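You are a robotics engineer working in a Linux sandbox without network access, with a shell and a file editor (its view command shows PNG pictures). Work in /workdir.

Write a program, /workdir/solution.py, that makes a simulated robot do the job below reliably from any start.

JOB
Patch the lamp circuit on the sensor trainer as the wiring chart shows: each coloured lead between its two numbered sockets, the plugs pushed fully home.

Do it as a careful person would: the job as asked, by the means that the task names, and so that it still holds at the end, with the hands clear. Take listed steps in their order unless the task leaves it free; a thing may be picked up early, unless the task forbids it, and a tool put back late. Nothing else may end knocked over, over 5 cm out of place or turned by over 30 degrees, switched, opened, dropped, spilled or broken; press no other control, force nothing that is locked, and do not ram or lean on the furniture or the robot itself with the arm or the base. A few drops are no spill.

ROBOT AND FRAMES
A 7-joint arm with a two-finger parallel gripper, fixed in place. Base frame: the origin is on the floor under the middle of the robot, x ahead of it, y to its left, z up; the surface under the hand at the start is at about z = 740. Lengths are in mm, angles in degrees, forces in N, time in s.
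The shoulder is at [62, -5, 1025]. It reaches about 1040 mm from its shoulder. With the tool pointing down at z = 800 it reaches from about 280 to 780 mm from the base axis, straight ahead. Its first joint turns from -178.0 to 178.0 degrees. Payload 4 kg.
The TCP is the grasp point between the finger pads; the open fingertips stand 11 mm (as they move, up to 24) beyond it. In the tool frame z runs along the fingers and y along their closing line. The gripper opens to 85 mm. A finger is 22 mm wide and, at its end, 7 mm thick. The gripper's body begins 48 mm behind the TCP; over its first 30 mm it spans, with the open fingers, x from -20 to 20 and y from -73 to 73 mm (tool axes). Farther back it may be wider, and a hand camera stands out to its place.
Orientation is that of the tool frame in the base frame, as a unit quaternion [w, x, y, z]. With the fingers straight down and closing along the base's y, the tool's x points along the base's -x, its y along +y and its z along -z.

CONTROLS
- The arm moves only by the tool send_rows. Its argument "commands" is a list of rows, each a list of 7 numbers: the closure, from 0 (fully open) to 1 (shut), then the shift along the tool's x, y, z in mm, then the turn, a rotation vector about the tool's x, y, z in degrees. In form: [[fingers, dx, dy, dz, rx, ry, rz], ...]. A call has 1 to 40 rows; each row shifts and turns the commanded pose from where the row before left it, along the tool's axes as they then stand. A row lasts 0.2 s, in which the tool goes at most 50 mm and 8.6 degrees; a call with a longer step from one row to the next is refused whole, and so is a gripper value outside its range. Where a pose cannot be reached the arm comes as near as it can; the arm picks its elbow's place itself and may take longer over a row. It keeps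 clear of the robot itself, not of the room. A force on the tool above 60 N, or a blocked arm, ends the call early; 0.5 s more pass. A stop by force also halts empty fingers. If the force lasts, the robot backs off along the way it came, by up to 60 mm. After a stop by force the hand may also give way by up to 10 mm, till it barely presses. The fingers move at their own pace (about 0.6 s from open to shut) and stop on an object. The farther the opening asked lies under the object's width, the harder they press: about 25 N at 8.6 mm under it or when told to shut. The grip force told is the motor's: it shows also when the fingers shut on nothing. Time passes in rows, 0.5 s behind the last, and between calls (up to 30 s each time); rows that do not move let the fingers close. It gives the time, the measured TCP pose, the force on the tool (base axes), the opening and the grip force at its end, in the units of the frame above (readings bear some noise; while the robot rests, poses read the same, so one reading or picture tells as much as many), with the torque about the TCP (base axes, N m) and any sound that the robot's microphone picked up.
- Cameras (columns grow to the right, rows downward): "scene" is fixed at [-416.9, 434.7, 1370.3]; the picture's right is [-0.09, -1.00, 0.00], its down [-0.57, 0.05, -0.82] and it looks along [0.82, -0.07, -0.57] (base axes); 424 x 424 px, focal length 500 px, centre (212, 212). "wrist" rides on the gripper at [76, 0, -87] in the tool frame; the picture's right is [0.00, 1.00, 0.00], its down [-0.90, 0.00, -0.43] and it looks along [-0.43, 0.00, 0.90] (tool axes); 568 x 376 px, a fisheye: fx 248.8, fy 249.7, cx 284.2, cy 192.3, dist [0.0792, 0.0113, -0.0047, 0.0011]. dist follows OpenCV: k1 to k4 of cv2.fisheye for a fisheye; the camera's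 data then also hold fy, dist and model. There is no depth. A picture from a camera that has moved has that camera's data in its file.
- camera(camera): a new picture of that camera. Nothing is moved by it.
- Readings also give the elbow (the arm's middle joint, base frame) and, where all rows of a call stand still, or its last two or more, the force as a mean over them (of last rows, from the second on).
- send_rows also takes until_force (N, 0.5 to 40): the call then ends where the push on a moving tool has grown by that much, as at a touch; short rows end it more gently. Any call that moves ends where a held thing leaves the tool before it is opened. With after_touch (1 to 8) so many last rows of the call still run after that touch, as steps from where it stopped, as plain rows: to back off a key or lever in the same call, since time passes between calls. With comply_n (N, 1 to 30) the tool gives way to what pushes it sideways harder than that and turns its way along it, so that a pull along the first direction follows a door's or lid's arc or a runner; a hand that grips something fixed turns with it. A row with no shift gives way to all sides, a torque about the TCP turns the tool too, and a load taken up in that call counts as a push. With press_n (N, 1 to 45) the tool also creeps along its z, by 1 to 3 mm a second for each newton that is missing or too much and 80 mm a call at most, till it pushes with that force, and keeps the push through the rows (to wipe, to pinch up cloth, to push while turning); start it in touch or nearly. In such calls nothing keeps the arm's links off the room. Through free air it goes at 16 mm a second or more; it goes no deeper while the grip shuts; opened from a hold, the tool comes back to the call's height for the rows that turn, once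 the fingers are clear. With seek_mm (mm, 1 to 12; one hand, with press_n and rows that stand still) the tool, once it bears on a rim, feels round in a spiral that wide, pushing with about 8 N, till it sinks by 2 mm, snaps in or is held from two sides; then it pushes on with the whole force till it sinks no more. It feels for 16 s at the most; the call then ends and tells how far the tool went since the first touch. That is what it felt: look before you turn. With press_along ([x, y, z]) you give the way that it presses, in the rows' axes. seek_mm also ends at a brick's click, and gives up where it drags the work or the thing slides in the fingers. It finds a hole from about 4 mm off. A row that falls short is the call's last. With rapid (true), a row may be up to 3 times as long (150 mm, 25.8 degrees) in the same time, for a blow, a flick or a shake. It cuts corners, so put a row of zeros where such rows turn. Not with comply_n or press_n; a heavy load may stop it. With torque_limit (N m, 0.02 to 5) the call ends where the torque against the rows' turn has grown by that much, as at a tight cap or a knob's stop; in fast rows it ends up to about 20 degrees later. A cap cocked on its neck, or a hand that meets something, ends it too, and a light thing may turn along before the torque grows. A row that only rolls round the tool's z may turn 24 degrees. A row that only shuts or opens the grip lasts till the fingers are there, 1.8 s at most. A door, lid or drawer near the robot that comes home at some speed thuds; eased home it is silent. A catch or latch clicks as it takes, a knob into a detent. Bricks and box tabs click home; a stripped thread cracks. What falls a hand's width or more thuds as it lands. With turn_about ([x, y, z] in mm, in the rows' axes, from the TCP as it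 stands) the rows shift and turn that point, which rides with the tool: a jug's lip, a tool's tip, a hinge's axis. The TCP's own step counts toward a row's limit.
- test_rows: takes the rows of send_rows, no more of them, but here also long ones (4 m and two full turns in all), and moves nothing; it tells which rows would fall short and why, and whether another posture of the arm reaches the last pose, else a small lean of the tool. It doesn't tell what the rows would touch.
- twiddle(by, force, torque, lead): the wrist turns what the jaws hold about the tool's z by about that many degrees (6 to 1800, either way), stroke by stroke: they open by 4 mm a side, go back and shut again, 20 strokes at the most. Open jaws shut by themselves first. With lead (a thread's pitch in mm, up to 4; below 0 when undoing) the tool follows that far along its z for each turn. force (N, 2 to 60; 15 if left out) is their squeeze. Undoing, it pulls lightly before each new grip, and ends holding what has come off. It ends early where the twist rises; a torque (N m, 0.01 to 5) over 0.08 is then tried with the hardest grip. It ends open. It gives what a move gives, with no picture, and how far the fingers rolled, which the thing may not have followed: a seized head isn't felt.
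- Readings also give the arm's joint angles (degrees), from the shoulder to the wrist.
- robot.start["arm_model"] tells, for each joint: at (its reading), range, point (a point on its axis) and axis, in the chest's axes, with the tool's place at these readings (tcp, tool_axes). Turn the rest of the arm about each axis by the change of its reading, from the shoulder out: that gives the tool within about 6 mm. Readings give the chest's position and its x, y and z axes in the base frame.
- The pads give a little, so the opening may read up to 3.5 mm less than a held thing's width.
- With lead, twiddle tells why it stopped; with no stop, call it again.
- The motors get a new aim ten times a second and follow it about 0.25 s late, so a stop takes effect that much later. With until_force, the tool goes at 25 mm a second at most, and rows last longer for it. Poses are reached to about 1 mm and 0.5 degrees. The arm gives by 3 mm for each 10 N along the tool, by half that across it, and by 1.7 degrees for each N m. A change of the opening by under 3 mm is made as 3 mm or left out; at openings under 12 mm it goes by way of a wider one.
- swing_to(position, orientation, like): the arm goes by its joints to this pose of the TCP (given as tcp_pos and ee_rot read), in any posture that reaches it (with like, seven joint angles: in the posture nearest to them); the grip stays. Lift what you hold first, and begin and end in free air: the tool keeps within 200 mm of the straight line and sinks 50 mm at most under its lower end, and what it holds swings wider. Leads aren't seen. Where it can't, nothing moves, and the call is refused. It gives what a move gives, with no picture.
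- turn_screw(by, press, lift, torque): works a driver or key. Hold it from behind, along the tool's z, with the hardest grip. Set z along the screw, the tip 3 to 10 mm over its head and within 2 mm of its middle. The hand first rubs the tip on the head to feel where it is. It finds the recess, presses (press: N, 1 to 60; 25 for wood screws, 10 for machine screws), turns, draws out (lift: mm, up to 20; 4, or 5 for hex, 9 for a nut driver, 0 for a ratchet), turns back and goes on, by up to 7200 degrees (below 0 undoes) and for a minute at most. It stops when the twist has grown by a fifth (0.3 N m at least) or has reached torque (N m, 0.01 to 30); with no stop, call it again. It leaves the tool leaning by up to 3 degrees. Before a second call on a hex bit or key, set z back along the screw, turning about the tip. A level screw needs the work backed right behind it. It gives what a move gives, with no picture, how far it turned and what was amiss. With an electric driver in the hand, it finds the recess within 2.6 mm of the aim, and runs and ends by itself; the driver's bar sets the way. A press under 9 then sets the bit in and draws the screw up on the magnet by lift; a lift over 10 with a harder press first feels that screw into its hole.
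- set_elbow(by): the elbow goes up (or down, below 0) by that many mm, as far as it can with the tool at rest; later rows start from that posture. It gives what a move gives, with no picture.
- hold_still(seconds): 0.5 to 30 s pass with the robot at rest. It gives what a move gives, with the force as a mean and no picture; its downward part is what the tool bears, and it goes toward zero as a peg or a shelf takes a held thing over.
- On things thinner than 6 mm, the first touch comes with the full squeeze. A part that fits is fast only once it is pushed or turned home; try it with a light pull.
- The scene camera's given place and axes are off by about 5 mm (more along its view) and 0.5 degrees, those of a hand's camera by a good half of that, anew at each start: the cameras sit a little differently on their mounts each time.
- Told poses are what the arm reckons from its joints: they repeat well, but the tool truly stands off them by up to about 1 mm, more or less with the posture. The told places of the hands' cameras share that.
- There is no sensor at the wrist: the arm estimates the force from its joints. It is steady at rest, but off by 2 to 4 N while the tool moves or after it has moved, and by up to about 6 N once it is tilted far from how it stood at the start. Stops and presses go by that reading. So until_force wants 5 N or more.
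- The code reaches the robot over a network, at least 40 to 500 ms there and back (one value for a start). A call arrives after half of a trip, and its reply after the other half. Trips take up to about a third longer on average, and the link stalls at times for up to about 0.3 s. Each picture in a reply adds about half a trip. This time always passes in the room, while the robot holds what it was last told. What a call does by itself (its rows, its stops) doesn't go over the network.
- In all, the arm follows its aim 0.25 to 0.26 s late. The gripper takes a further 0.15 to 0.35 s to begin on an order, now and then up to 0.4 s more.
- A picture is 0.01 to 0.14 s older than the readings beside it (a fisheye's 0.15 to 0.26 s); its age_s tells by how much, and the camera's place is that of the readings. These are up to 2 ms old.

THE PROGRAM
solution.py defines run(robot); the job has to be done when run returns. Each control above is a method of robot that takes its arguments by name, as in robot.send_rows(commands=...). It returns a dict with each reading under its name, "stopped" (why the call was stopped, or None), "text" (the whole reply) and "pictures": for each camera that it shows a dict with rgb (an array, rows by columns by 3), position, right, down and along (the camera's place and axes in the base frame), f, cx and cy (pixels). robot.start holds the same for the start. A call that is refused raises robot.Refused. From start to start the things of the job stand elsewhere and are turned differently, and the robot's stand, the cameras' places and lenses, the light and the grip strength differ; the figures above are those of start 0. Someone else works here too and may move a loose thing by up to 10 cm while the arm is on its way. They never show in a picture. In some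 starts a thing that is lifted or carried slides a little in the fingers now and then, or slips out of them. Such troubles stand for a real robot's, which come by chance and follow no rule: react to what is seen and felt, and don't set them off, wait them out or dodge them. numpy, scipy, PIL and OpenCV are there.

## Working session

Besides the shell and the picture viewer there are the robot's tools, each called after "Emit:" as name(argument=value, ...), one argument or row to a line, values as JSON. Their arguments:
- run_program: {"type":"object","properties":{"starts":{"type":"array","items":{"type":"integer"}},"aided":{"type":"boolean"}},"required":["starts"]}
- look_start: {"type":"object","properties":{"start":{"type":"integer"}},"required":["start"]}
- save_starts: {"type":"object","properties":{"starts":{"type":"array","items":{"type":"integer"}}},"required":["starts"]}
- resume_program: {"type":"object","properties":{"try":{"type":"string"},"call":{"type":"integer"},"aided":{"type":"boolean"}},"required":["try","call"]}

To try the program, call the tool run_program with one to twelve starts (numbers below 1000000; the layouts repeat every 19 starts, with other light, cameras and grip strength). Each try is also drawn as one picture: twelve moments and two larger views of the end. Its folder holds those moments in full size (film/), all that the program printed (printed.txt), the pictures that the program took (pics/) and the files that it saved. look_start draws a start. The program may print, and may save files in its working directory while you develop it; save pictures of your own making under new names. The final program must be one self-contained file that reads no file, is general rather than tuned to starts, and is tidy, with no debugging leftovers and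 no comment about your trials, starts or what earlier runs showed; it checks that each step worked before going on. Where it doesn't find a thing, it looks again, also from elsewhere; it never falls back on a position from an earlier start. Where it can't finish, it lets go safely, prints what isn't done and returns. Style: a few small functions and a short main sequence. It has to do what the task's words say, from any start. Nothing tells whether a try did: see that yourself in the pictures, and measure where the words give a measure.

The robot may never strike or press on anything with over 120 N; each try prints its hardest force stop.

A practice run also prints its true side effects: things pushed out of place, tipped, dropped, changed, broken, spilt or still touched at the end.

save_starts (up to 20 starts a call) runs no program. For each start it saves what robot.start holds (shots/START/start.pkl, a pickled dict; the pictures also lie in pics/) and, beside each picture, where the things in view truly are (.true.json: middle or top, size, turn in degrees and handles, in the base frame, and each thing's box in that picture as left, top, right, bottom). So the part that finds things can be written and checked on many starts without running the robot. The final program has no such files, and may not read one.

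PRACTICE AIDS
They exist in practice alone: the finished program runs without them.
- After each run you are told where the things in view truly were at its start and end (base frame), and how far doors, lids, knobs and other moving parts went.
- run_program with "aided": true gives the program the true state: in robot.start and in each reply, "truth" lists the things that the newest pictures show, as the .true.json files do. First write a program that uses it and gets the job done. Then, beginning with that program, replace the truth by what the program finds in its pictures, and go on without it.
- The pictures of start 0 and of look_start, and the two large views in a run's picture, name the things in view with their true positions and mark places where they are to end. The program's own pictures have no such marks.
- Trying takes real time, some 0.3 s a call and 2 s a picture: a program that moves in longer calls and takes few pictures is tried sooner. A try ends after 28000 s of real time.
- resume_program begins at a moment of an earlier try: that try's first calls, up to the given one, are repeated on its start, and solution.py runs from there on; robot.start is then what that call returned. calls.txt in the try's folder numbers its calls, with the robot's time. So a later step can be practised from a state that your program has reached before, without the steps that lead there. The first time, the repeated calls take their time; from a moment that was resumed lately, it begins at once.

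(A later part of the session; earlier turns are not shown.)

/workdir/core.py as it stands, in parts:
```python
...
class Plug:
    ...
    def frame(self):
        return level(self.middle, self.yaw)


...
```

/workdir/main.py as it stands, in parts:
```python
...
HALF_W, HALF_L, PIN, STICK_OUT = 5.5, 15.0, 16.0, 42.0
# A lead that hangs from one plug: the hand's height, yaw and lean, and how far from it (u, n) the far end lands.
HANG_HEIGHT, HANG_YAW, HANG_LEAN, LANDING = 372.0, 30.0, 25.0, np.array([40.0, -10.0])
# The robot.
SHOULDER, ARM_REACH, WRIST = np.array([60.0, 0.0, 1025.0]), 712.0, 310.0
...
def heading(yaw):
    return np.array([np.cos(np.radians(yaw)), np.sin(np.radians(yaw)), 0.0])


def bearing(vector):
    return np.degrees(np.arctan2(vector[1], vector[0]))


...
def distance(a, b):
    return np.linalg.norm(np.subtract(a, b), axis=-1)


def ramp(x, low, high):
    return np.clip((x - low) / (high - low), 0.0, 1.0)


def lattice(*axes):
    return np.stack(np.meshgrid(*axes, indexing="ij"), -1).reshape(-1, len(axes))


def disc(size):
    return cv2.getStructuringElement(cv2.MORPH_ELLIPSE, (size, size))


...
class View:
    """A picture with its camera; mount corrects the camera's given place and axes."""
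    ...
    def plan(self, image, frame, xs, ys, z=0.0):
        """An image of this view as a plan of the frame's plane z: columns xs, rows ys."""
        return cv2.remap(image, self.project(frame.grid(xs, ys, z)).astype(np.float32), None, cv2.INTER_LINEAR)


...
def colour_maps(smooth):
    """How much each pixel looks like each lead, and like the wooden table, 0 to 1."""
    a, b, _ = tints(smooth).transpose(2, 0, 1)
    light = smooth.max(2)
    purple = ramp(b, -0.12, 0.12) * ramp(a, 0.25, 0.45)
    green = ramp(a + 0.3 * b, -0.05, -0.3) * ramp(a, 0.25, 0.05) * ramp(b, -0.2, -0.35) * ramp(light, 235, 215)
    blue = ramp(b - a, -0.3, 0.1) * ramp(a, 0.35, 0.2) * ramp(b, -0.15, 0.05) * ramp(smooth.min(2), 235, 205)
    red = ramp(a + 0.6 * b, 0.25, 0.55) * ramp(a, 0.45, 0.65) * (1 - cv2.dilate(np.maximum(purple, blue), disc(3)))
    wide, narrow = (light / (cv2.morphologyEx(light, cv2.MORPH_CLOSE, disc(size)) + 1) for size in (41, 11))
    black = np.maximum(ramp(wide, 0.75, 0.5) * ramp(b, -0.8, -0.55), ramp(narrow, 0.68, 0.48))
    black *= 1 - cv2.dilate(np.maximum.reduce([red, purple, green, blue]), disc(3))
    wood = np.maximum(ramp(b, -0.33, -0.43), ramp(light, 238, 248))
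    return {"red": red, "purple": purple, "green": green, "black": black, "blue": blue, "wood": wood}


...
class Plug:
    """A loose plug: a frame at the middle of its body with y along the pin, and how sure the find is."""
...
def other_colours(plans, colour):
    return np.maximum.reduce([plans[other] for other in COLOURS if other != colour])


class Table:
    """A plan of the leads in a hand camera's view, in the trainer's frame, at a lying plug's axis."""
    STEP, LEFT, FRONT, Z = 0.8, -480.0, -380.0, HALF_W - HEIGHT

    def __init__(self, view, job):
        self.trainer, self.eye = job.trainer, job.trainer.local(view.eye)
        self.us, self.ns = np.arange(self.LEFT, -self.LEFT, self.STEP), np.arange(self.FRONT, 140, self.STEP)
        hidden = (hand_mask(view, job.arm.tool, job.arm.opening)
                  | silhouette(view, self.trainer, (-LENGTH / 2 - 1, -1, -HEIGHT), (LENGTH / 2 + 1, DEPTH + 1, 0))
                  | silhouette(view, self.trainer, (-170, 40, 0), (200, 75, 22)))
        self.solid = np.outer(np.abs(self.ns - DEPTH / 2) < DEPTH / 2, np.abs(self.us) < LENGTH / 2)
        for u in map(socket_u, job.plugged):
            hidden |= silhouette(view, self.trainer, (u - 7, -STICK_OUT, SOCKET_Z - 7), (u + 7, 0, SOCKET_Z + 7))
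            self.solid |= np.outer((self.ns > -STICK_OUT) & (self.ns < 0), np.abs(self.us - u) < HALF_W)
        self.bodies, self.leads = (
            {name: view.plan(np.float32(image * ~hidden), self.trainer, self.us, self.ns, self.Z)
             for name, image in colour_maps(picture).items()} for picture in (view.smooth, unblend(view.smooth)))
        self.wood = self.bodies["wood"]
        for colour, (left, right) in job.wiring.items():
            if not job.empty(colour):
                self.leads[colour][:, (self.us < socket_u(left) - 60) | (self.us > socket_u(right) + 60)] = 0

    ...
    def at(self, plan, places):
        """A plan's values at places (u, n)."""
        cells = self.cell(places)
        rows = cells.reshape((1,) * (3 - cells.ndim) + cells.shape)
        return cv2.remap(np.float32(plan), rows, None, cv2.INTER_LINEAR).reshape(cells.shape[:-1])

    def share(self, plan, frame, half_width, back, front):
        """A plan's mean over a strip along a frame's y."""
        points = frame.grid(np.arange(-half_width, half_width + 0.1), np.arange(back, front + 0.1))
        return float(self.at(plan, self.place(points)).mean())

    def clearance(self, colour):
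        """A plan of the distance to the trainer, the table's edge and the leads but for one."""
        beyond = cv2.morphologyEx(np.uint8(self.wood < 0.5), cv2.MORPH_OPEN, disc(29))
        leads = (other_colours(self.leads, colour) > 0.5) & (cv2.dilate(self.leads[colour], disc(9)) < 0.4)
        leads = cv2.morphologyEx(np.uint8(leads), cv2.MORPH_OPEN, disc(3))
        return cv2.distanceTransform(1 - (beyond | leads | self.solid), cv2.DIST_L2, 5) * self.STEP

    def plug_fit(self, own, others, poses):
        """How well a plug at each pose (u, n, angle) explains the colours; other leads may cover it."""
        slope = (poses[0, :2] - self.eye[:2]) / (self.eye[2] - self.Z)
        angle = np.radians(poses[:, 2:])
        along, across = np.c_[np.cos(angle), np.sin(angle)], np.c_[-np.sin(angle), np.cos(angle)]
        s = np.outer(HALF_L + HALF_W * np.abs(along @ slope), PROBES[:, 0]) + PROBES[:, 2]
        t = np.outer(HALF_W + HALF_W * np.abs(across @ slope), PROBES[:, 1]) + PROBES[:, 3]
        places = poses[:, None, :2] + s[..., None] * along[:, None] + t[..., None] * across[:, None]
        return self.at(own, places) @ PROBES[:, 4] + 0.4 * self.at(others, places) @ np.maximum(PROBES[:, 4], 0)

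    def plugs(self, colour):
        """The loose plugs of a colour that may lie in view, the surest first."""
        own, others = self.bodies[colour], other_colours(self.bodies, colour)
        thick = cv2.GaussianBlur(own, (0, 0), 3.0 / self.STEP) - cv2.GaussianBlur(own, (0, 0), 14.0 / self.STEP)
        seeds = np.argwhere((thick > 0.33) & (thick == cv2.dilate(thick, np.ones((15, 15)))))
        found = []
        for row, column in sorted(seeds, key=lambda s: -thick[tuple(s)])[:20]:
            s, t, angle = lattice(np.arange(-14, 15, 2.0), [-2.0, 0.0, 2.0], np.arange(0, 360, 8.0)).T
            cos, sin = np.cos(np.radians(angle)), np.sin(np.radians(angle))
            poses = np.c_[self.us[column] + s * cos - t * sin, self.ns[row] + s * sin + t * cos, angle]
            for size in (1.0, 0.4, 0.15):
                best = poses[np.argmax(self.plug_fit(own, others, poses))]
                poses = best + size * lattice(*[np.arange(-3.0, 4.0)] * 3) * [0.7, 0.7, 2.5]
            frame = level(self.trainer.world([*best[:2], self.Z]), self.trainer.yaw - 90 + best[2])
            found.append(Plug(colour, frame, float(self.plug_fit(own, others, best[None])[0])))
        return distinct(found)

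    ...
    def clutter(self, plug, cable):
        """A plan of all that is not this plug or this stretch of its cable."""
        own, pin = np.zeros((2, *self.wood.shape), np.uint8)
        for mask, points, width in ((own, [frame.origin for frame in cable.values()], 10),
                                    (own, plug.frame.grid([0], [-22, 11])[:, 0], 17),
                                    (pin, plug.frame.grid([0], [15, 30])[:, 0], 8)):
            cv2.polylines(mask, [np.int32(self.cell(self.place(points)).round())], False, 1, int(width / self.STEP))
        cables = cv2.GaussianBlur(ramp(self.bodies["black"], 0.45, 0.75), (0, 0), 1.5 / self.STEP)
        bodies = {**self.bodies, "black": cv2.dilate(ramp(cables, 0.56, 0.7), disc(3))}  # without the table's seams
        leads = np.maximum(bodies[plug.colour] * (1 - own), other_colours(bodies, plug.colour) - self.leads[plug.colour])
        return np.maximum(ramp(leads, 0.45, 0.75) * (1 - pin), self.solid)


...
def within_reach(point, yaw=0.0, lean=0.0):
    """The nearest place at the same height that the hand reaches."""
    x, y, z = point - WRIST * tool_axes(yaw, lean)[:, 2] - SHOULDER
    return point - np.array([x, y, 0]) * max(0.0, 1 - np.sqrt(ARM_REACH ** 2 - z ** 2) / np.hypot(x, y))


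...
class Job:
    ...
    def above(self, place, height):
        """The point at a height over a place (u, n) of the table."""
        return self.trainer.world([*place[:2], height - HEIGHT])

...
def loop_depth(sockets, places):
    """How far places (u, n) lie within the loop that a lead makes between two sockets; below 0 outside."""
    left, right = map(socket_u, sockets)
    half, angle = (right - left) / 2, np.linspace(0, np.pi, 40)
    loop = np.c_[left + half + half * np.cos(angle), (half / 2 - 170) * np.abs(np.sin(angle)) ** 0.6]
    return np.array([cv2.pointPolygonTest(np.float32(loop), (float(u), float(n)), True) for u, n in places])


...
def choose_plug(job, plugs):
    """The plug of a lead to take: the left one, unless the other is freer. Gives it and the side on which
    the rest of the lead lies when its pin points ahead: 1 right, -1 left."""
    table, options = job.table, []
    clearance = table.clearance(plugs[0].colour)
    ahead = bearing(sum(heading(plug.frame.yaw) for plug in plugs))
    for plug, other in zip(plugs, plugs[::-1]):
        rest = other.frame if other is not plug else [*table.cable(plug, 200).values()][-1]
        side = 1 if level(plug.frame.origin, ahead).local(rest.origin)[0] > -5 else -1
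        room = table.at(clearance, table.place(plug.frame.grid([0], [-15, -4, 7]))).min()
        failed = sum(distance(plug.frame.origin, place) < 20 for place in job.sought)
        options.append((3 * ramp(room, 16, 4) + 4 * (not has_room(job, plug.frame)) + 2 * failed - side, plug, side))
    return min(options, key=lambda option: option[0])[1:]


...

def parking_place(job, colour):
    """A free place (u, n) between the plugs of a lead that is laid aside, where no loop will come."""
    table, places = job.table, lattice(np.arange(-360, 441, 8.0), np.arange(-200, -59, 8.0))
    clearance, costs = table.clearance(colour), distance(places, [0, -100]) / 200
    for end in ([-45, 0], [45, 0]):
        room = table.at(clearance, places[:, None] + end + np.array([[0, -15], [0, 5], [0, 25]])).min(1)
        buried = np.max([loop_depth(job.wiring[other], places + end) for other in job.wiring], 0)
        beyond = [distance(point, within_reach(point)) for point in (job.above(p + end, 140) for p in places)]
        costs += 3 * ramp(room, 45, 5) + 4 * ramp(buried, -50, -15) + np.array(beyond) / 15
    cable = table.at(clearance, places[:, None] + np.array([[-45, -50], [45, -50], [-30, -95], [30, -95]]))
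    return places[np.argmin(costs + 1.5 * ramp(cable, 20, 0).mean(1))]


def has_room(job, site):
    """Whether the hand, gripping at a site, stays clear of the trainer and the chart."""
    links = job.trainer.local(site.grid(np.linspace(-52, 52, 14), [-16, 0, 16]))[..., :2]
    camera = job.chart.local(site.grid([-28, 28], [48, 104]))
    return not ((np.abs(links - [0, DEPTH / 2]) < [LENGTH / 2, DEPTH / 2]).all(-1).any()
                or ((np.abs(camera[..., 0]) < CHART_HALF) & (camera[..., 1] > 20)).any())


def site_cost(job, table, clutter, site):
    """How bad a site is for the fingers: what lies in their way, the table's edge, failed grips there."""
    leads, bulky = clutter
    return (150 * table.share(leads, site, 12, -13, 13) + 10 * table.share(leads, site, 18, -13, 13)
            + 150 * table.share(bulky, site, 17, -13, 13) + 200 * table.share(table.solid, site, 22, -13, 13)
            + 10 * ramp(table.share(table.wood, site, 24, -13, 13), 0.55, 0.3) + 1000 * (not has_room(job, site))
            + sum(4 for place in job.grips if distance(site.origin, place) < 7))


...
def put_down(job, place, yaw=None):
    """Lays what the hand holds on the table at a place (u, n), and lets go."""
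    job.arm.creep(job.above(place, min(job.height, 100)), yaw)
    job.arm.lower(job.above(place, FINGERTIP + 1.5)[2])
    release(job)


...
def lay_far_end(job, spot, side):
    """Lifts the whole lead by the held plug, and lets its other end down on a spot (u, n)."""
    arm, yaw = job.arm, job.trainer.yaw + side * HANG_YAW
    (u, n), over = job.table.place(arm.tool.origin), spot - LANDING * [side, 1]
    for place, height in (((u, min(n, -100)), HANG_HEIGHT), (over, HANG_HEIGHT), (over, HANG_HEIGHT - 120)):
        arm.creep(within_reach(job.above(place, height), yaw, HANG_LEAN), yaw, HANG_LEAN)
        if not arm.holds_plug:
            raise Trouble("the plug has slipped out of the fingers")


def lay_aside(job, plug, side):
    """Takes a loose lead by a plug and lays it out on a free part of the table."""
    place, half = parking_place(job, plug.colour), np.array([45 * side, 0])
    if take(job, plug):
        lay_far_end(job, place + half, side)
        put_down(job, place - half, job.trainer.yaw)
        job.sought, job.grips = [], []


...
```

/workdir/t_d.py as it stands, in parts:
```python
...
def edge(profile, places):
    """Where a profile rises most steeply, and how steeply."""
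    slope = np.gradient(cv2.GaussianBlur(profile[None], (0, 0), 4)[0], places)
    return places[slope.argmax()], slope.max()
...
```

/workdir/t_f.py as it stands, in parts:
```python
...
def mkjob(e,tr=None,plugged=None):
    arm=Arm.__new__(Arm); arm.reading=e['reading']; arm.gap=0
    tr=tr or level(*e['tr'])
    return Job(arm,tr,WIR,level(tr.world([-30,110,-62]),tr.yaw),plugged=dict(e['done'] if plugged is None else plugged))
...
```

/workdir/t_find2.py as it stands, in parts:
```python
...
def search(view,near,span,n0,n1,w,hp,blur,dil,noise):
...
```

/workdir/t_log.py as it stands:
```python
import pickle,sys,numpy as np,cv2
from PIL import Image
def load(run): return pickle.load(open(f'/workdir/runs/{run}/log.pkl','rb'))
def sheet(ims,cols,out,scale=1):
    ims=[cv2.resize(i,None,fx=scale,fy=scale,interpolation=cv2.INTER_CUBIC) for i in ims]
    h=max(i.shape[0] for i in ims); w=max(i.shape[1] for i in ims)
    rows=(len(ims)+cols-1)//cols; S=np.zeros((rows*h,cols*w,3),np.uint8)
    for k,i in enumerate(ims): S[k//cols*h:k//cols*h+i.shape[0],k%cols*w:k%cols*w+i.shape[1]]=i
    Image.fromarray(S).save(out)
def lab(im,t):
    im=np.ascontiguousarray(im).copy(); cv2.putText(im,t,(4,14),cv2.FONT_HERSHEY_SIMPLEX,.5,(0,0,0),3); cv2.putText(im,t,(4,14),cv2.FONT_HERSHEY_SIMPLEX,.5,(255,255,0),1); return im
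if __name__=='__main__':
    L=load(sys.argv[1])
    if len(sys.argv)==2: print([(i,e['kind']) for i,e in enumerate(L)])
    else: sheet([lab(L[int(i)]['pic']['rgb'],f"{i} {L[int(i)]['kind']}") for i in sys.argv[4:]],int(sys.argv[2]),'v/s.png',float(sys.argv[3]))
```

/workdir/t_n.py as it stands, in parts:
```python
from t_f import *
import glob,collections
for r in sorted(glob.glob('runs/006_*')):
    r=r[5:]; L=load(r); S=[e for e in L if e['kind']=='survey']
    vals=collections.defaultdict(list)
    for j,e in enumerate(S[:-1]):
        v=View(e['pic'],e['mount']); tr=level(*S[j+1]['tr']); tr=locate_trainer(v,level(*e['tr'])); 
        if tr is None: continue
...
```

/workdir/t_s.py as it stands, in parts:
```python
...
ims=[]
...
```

View /workdir/v/s.png

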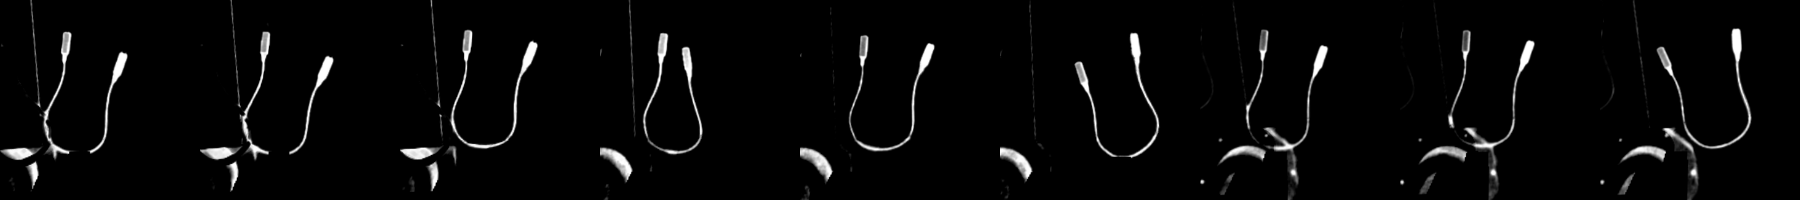

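```bash
cd /workdir && python3 - <<'E'
s=open('main.py').read()
def rep(a,b,cnt=1):
    global s
    assert s.count(a)>=1, a
    s=s.replace(a,b,cnt)
def between(a,b,new):
    global s
    i=s.index(a); j=s.index(b,i); s=s[:i]+new+s[j:]
between("# A lead that hangs","# The robot.",'''# A lead that hangs from one plug: the hand's height and lean, and where (u, n) from the hand its far end lands.
HANG_HEIGHT, HANG_LEAN, LANDING = 375.0, 30.0, np.array([10.0, -40.0])
# A lead that is laid out as a U: the places (u, n) of its right plug and of the right half of its cable.
U_PLUG, U_CABLE = np.array([42.0, 0.0]), np.array([[52.0, -45.0], [60.0, -90.0], [45.0, -122.0], [15.0, -135.0]])
''')
rep("arm, yaw = job.arm, job.trainer.yaw + side * HANG_YAW","arm, yaw = job.arm, job.trainer.yaw")
rep("place, half = parking_place(job, plug.colour), np.array([45 * side, 0])","place = parking_place(job, plug.colour)")
rep("lay_far_end(job, place + half, side)","lay_far_end(job, place + side * U_PLUG, side)")
rep("put_down(job, place - half, job.trainer.yaw)","put_down(job, place - side * U_PLUG, job.trainer.yaw)")
between("    def clearance(self, colour):","    def plug_fit(",'''    def clearance(self, colour, edge=True):
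        """A plan of the distance to the trainer, the leads but for one and, if asked, the table's edge."""
        beyond = cv2.morphologyEx(np.uint8(edge & (self.wood < 0.5)), cv2.MORPH_OPEN, disc(29))
        leads = (other_colours(self.leads, colour) > 0.5) & (cv2.dilate(self.leads[colour], disc(9)) < 0.4)
        leads = cv2.morphologyEx(np.uint8(leads), cv2.MORPH_OPEN, disc(3))
        return cv2.distanceTransform(1 - (beyond | leads | self.solid), cv2.DIST_L2, 5) * self.STEP

''')
between("def parking_place(","def has_room(",'''def parking_place(job, colour):
    """A free place (u, n) between the plugs of a lead that is laid aside, where no loop will come."""
    table, places = job.table, lattice(np.arange(-360, 425, 8.0), np.arange(-200, -75, 8.0))
    clearance, apart = table.clearance(colour), table.clearance(colour, edge=False)
    costs = distance(places, [0, -100]) / 200
    for side in (-1, 1):
        plugs = places + side * U_PLUG
        room = table.at(clearance, plugs[:, None] + [[0, -15], [0, 5], [0, 25]]).min(1)
        cable = table.at(apart, places[:, None] + U_CABLE * [side, 1]).min(1)
        buried = np.max([loop_depth(sockets, plugs) for sockets in job.wiring.values()], 0)
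        beyond = np.array([distance(point, within_reach(point)) for point in (job.above(p, 130) for p in plugs)])
        costs += 3 * ramp(room, 40, 5) + ramp(cable, 25, 5) + 4 * ramp(buried, -50, -15) + beyond / 15
    return places[costs.argmin()]


''')
rep('''    ahead = bearing(sum(heading(plug.frame.yaw) for plug in plugs))
    for plug, other in zip(plugs, plugs[::-1]):
''','''    for plug, other in zip(plugs, plugs[::-1]):
        ahead = bearing(1.5 * heading(plug.frame.yaw) + heading(other.frame.yaw))
''')
rep('''            found.append(Plug(colour, frame, float(self.plug_fit(own, others, best[None])[0])))
''','''            if self.share(self.wood, frame, 25, -25, 25) > 0.15:
                found.append(Plug(colour, frame, float(self.plug_fit(own, others, best[None])[0])))
''')
rep('''    black = np.maximum(ramp(wide, 0.75, 0.5) * ramp''','''    glare = ramp(cv2.morphologyEx(smooth.min(2), cv2.MORPH_CLOSE, disc(21)), 130, 200)
    black = np.maximum(ramp(wide - 0.12 * glare, 0.75, 0.5) * ramp''')
open('main.py','w').write(s)
E
python3 t_s.py; python3 t_n.py | grep -o '^start.. \|\b[26]:[-0-9.]*\|^\[.*' | tr '\n' ' '; cat > t_t.py <<'E'
from t_f import *
import glob,re
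n=0
for r in sorted(glob.glob('runs/00[56]_*')):
    L=load(r[5:]); T=open(r+'/trace.txt').read().split('\n')
    for a,b in zip(T,T[1:]):
        m=re.search(r'plug_in_hand F\(.*?\) (\w+) ([\d.]+) -> \[(.*?),',b)
        if m and 'pic' in a and m.group(1)=='black':
            e=L[int(a.split()[-1])]; job=mkjob(e); v=View(e['pic'],e['mount']); z=float(m.group(2)); tool=job.arm.tool
            own=colour_maps(v.smooth)['black']; front=float(m.group(3))+15
            print('%.2f/%.2f'%(v.plan(own, tool, np.arange(front - 9, front - 2), np.arange(-3, 4), z - 5).mean(),v.plan(own, tool, np.arange(front + 3, front + 9), np.arange(-1, 2), z).mean()),end=' ')
E
echo; python3 t_t.py
```

```text
21 5 [([346.0, -122.0], 0.91), ([276.0, -96.0], 0.89), ([206.0, -240.0], 0.7), ([232.0, -250.0], 0.5), ([258.0, -224.0], 0.41), ([249.0, -190.0], 0.38), ([317.0, -223.0], 0.35)]
21 8 [([353.0, -128.0], 0.92), ([274.0, -96.0], 0.88), ([205.0, -240.0], 0.71), ([259.0, -227.0], 0.45), ([248.0, -190.0], 0.45)]
21 11 [([358.0, -109.0], 0.91), ([277.0, -93.0], 0.88), ([205.0, -240.0], 0.74), ([336.0, -177.0], 0.37)]
48 5 [([292.0, -114.0], 0.86), ([324.0, -133.0], 0.85), ([209.0, -256.0], 0.46)]
48 8 [([376.0, -128.0], 0.86), ([293.0, -117.0], 0.84), ([223.0, -258.0], 0.54)]
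48 11 [([386.0, -115.0], 0.82), ([316.0, -152.0], 0.78), ([216.0, -256.0], 0.55)]
50 5 [([390.0, -117.0], 0.89), ([315.0, -96.0], 0.78)]
50 9 [([397.0, -110.0], 0.87), ([317.0, -96.0], 0.76), ([327.0, -221.0], 0.36)]
50 13 [([409.0, -95.0], 0.89), ([315.0, -118.0], 0.81), ([327.0, -218.0], 0.4)]
start38  2:1.00-1.00 6:1.00-1.00 start40  2:1.00-1.00 6:1.00-1.00 start41  start42  2:1.00-1.00 6:1.00-1.00 start43  2:0.86-1.00 6:1.00-1.00 start45  2:0.40-1.00 6:1.00-1.00 [1.   0.72 0.53 0.51 0.85 0.46 0.7  0.4  0.65] start47  2:1.00-1.00 6:1.00-1.00 start48  2:1.00-1.00 6:1.00-1.00 start50  2:1.00-1.00 6:1.00-1.00 start51  2:1.00-1.00 6:1.00-1.00 start52  2:1.00-1.00 start55  2:1.00-1.00 6:1.00-1.00 
1.00/0.01 1.00/0.12 1.00/0.17 1.00/0.00 1.00/0.01 0.99/0.00 0.99/0.00 0.99/0.01 0.98/0.01 0.97/0.00 0.98/0.01 0.95/0.00 1.00/0.00 1.00/0.00 1.00/0.00 1.00/0.00 1.00/0.00 1.00/0.00 0.99/0.00 1.00/0.00 1.00/0.00 0.99/0.00 0.99/0.00 1.00/0.00 0.99/0.00 1.00/0.01 1.00/0.00 0.99/0.00 0.99/0.00 1.00/0.08 1.00/0.08 1.00/0.00 1.00/0.00 0.99/0.00 1.00/0.00 0.98/0.15 0.99/0.06 1.00/0.15 1.00/0.03 1.00/0.00 
```

```bash
cd /workdir && cat > t_u.py <<'E'
from t_f import *
ims=[]
for r,i in [('007_start21',5),('007_start21',3),('006_start42',3),('006_start43',3),('006_start40',4),('005_start26',3),('006_start55',3),('005_start19',3)]:
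    e=load(r)[i]; v=View(e['pic'],e['mount']); m=colour_maps(v.smooth)
    ims+= [cv2.resize(x,None,fx=.7,fy=.7) for x in (v.rgb,(np.dstack([m['black'],m['wood']*.6,m['wood']*.6])*255).astype(np.uint8))]
sheet(ims,4,'v/s.png')
E
python3 t_u.py
```

```text
(no output)
```

View /workdir/v/s.png

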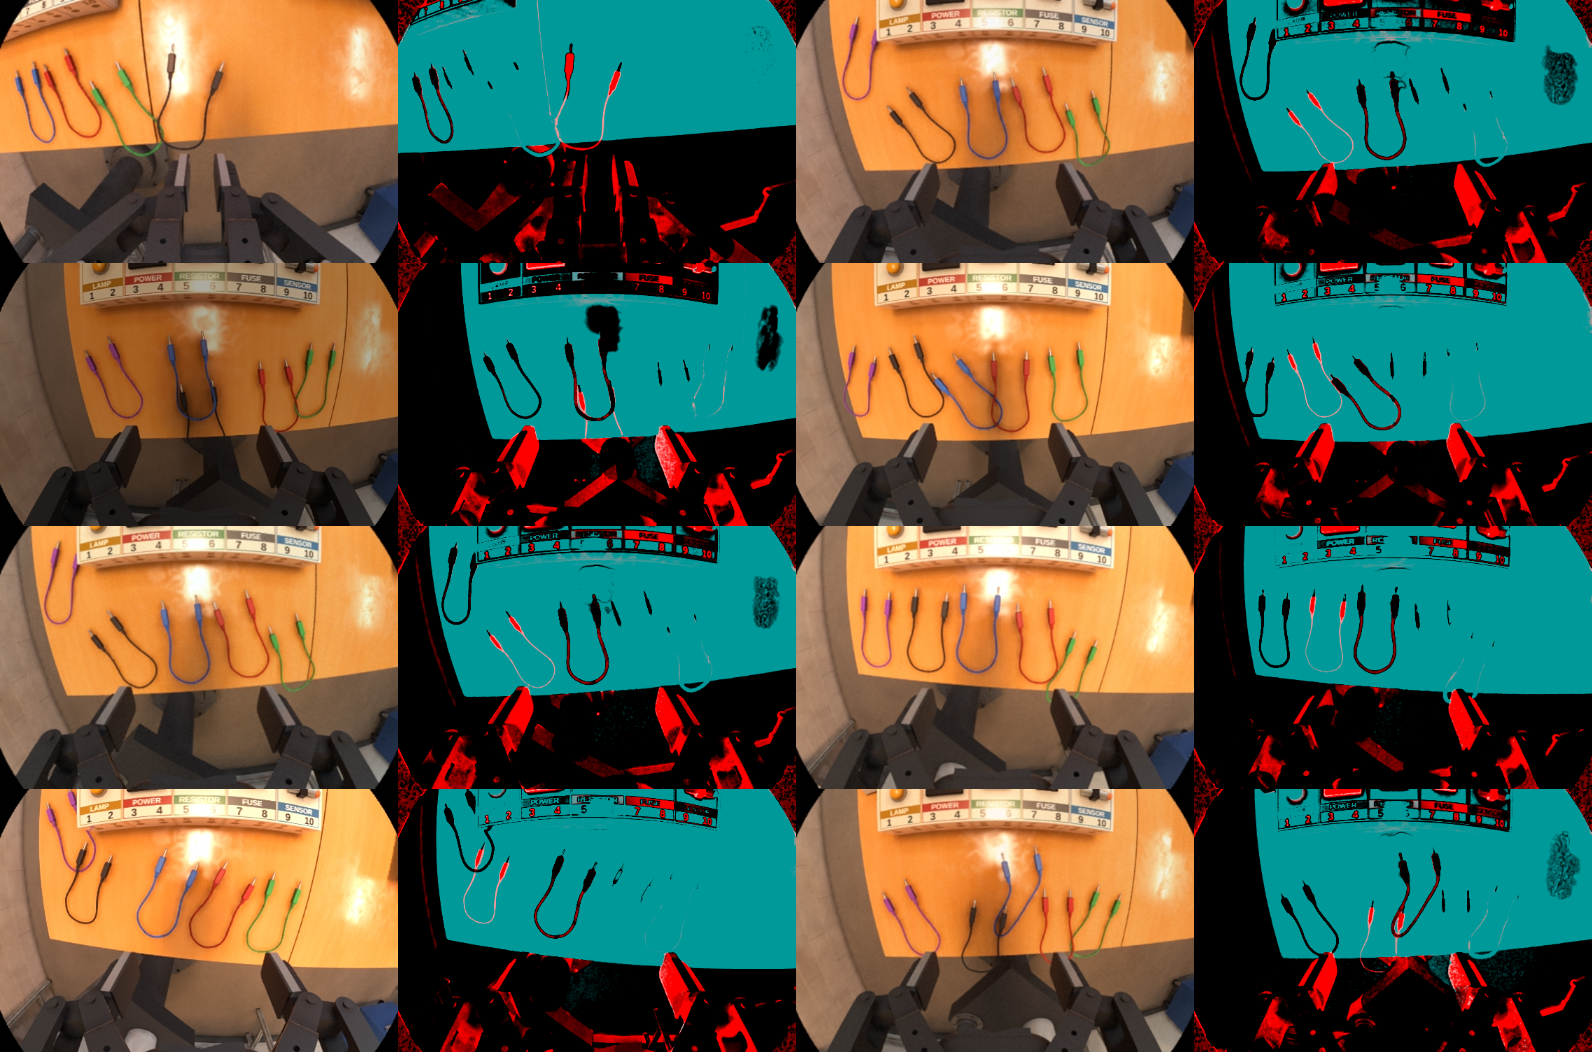

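```bash
cd /workdir && python3 - <<'E'
s=open('main.py').read()
def rep(a,b,cnt=1):
    global s
    assert s.count(a)>=1, a
    s=s.replace(a,b,cnt)
rep('''class Table:
''','''def table_top(wood):
    """The table's top in a plan: the convex outline of all wide areas of wood."""
    top, wide = np.zeros(wood.shape, np.uint8), cv2.erode(np.uint8(wood > 0.8), disc(25))
    if wide.any():
        cv2.fillConvexPoly(top, cv2.convexHull(cv2.findNonZero(wide)), 1)
    return cv2.dilate(top, disc(27))


class Table:
''')
rep('''        self.wood = self.bodies["wood"]
''','''        self.top = table_top(self.bodies["wood"])
''')
rep('''        beyond = cv2.morphologyEx(np.uint8(edge & (self.wood < 0.5)), cv2.MORPH_OPEN, disc(29))
''','')
rep('''        return cv2.distanceTransform(1 - (beyond | leads | self.solid), cv2.DIST_L2, 5) * self.STEP''','''        free = (1 - (leads | self.solid)) * (self.top if edge else 1)
        return cv2.distanceTransform(free, cv2.DIST_L2, 5) * self.STEP''')
rep("if self.share(self.wood, frame, 25, -25, 25) > 0.15:","if self.share(self.top, frame, 8, -10, 15) > 0.6:")
rep("np.zeros((2, *self.wood.shape), np.uint8)","np.zeros((2, *self.top.shape), np.uint8)")
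rep("+ 10 * ramp(table.share(table.wood, site, 24, -13, 13), 0.55, 0.3)","+ 10 * ramp(table.share(table.top, site, 12, -13, 13), 0.8, 0.4)")
open('main.py','w').write(s)
E
grep -n "\.wood" main.py; python3 t_s.py | head -4; cat > t_u.py <<'E'
from t_f import *
import glob
ims=[]
for r in sorted(glob.glob('runs/00[56]_*')):
    L=load(r[5:])
    for i in (4 if L[3]['kind']=='survey' else 5,len(L)-1):
        e=L[i]; v=View(e['pic'],e['mount']); job=mkjob(e); t=Table(v,job); S=3.4
        xs,ys=np.arange(-480,480,S),np.arange(140,-380,-S)
        im=v.plan(v.rgb,job.trainer,xs,ys,-58).copy(); m=t.at(t.top,np.stack(np.meshgrid(xs,ys),-1))
        cv2.drawContours(im,cv2.findContours(np.uint8(m>.5),cv2.RETR_EXTERNAL,cv2.CHAIN_APPROX_SIMPLE)[0],-1,(0,255,255),1); ims.append(im)
sheet(ims,6,'v/s.png')
E
python3 t_u.py
```

```text
21 5 [([346.0, -122.0], 0.91), ([276.0, -96.0], 0.89), ([258.0, -224.0], 0.41), ([249.0, -190.0], 0.38)]
21 8 [([353.0, -128.0], 0.92), ([274.0, -96.0], 0.88), ([248.0, -190.0], 0.45)]
21 11 [([358.0, -109.0], 0.91), ([277.0, -93.0], 0.88), ([336.0, -177.0], 0.37)]
48 5 [([292.0, -114.0], 0.86), ([324.0, -133.0], 0.85)]
```

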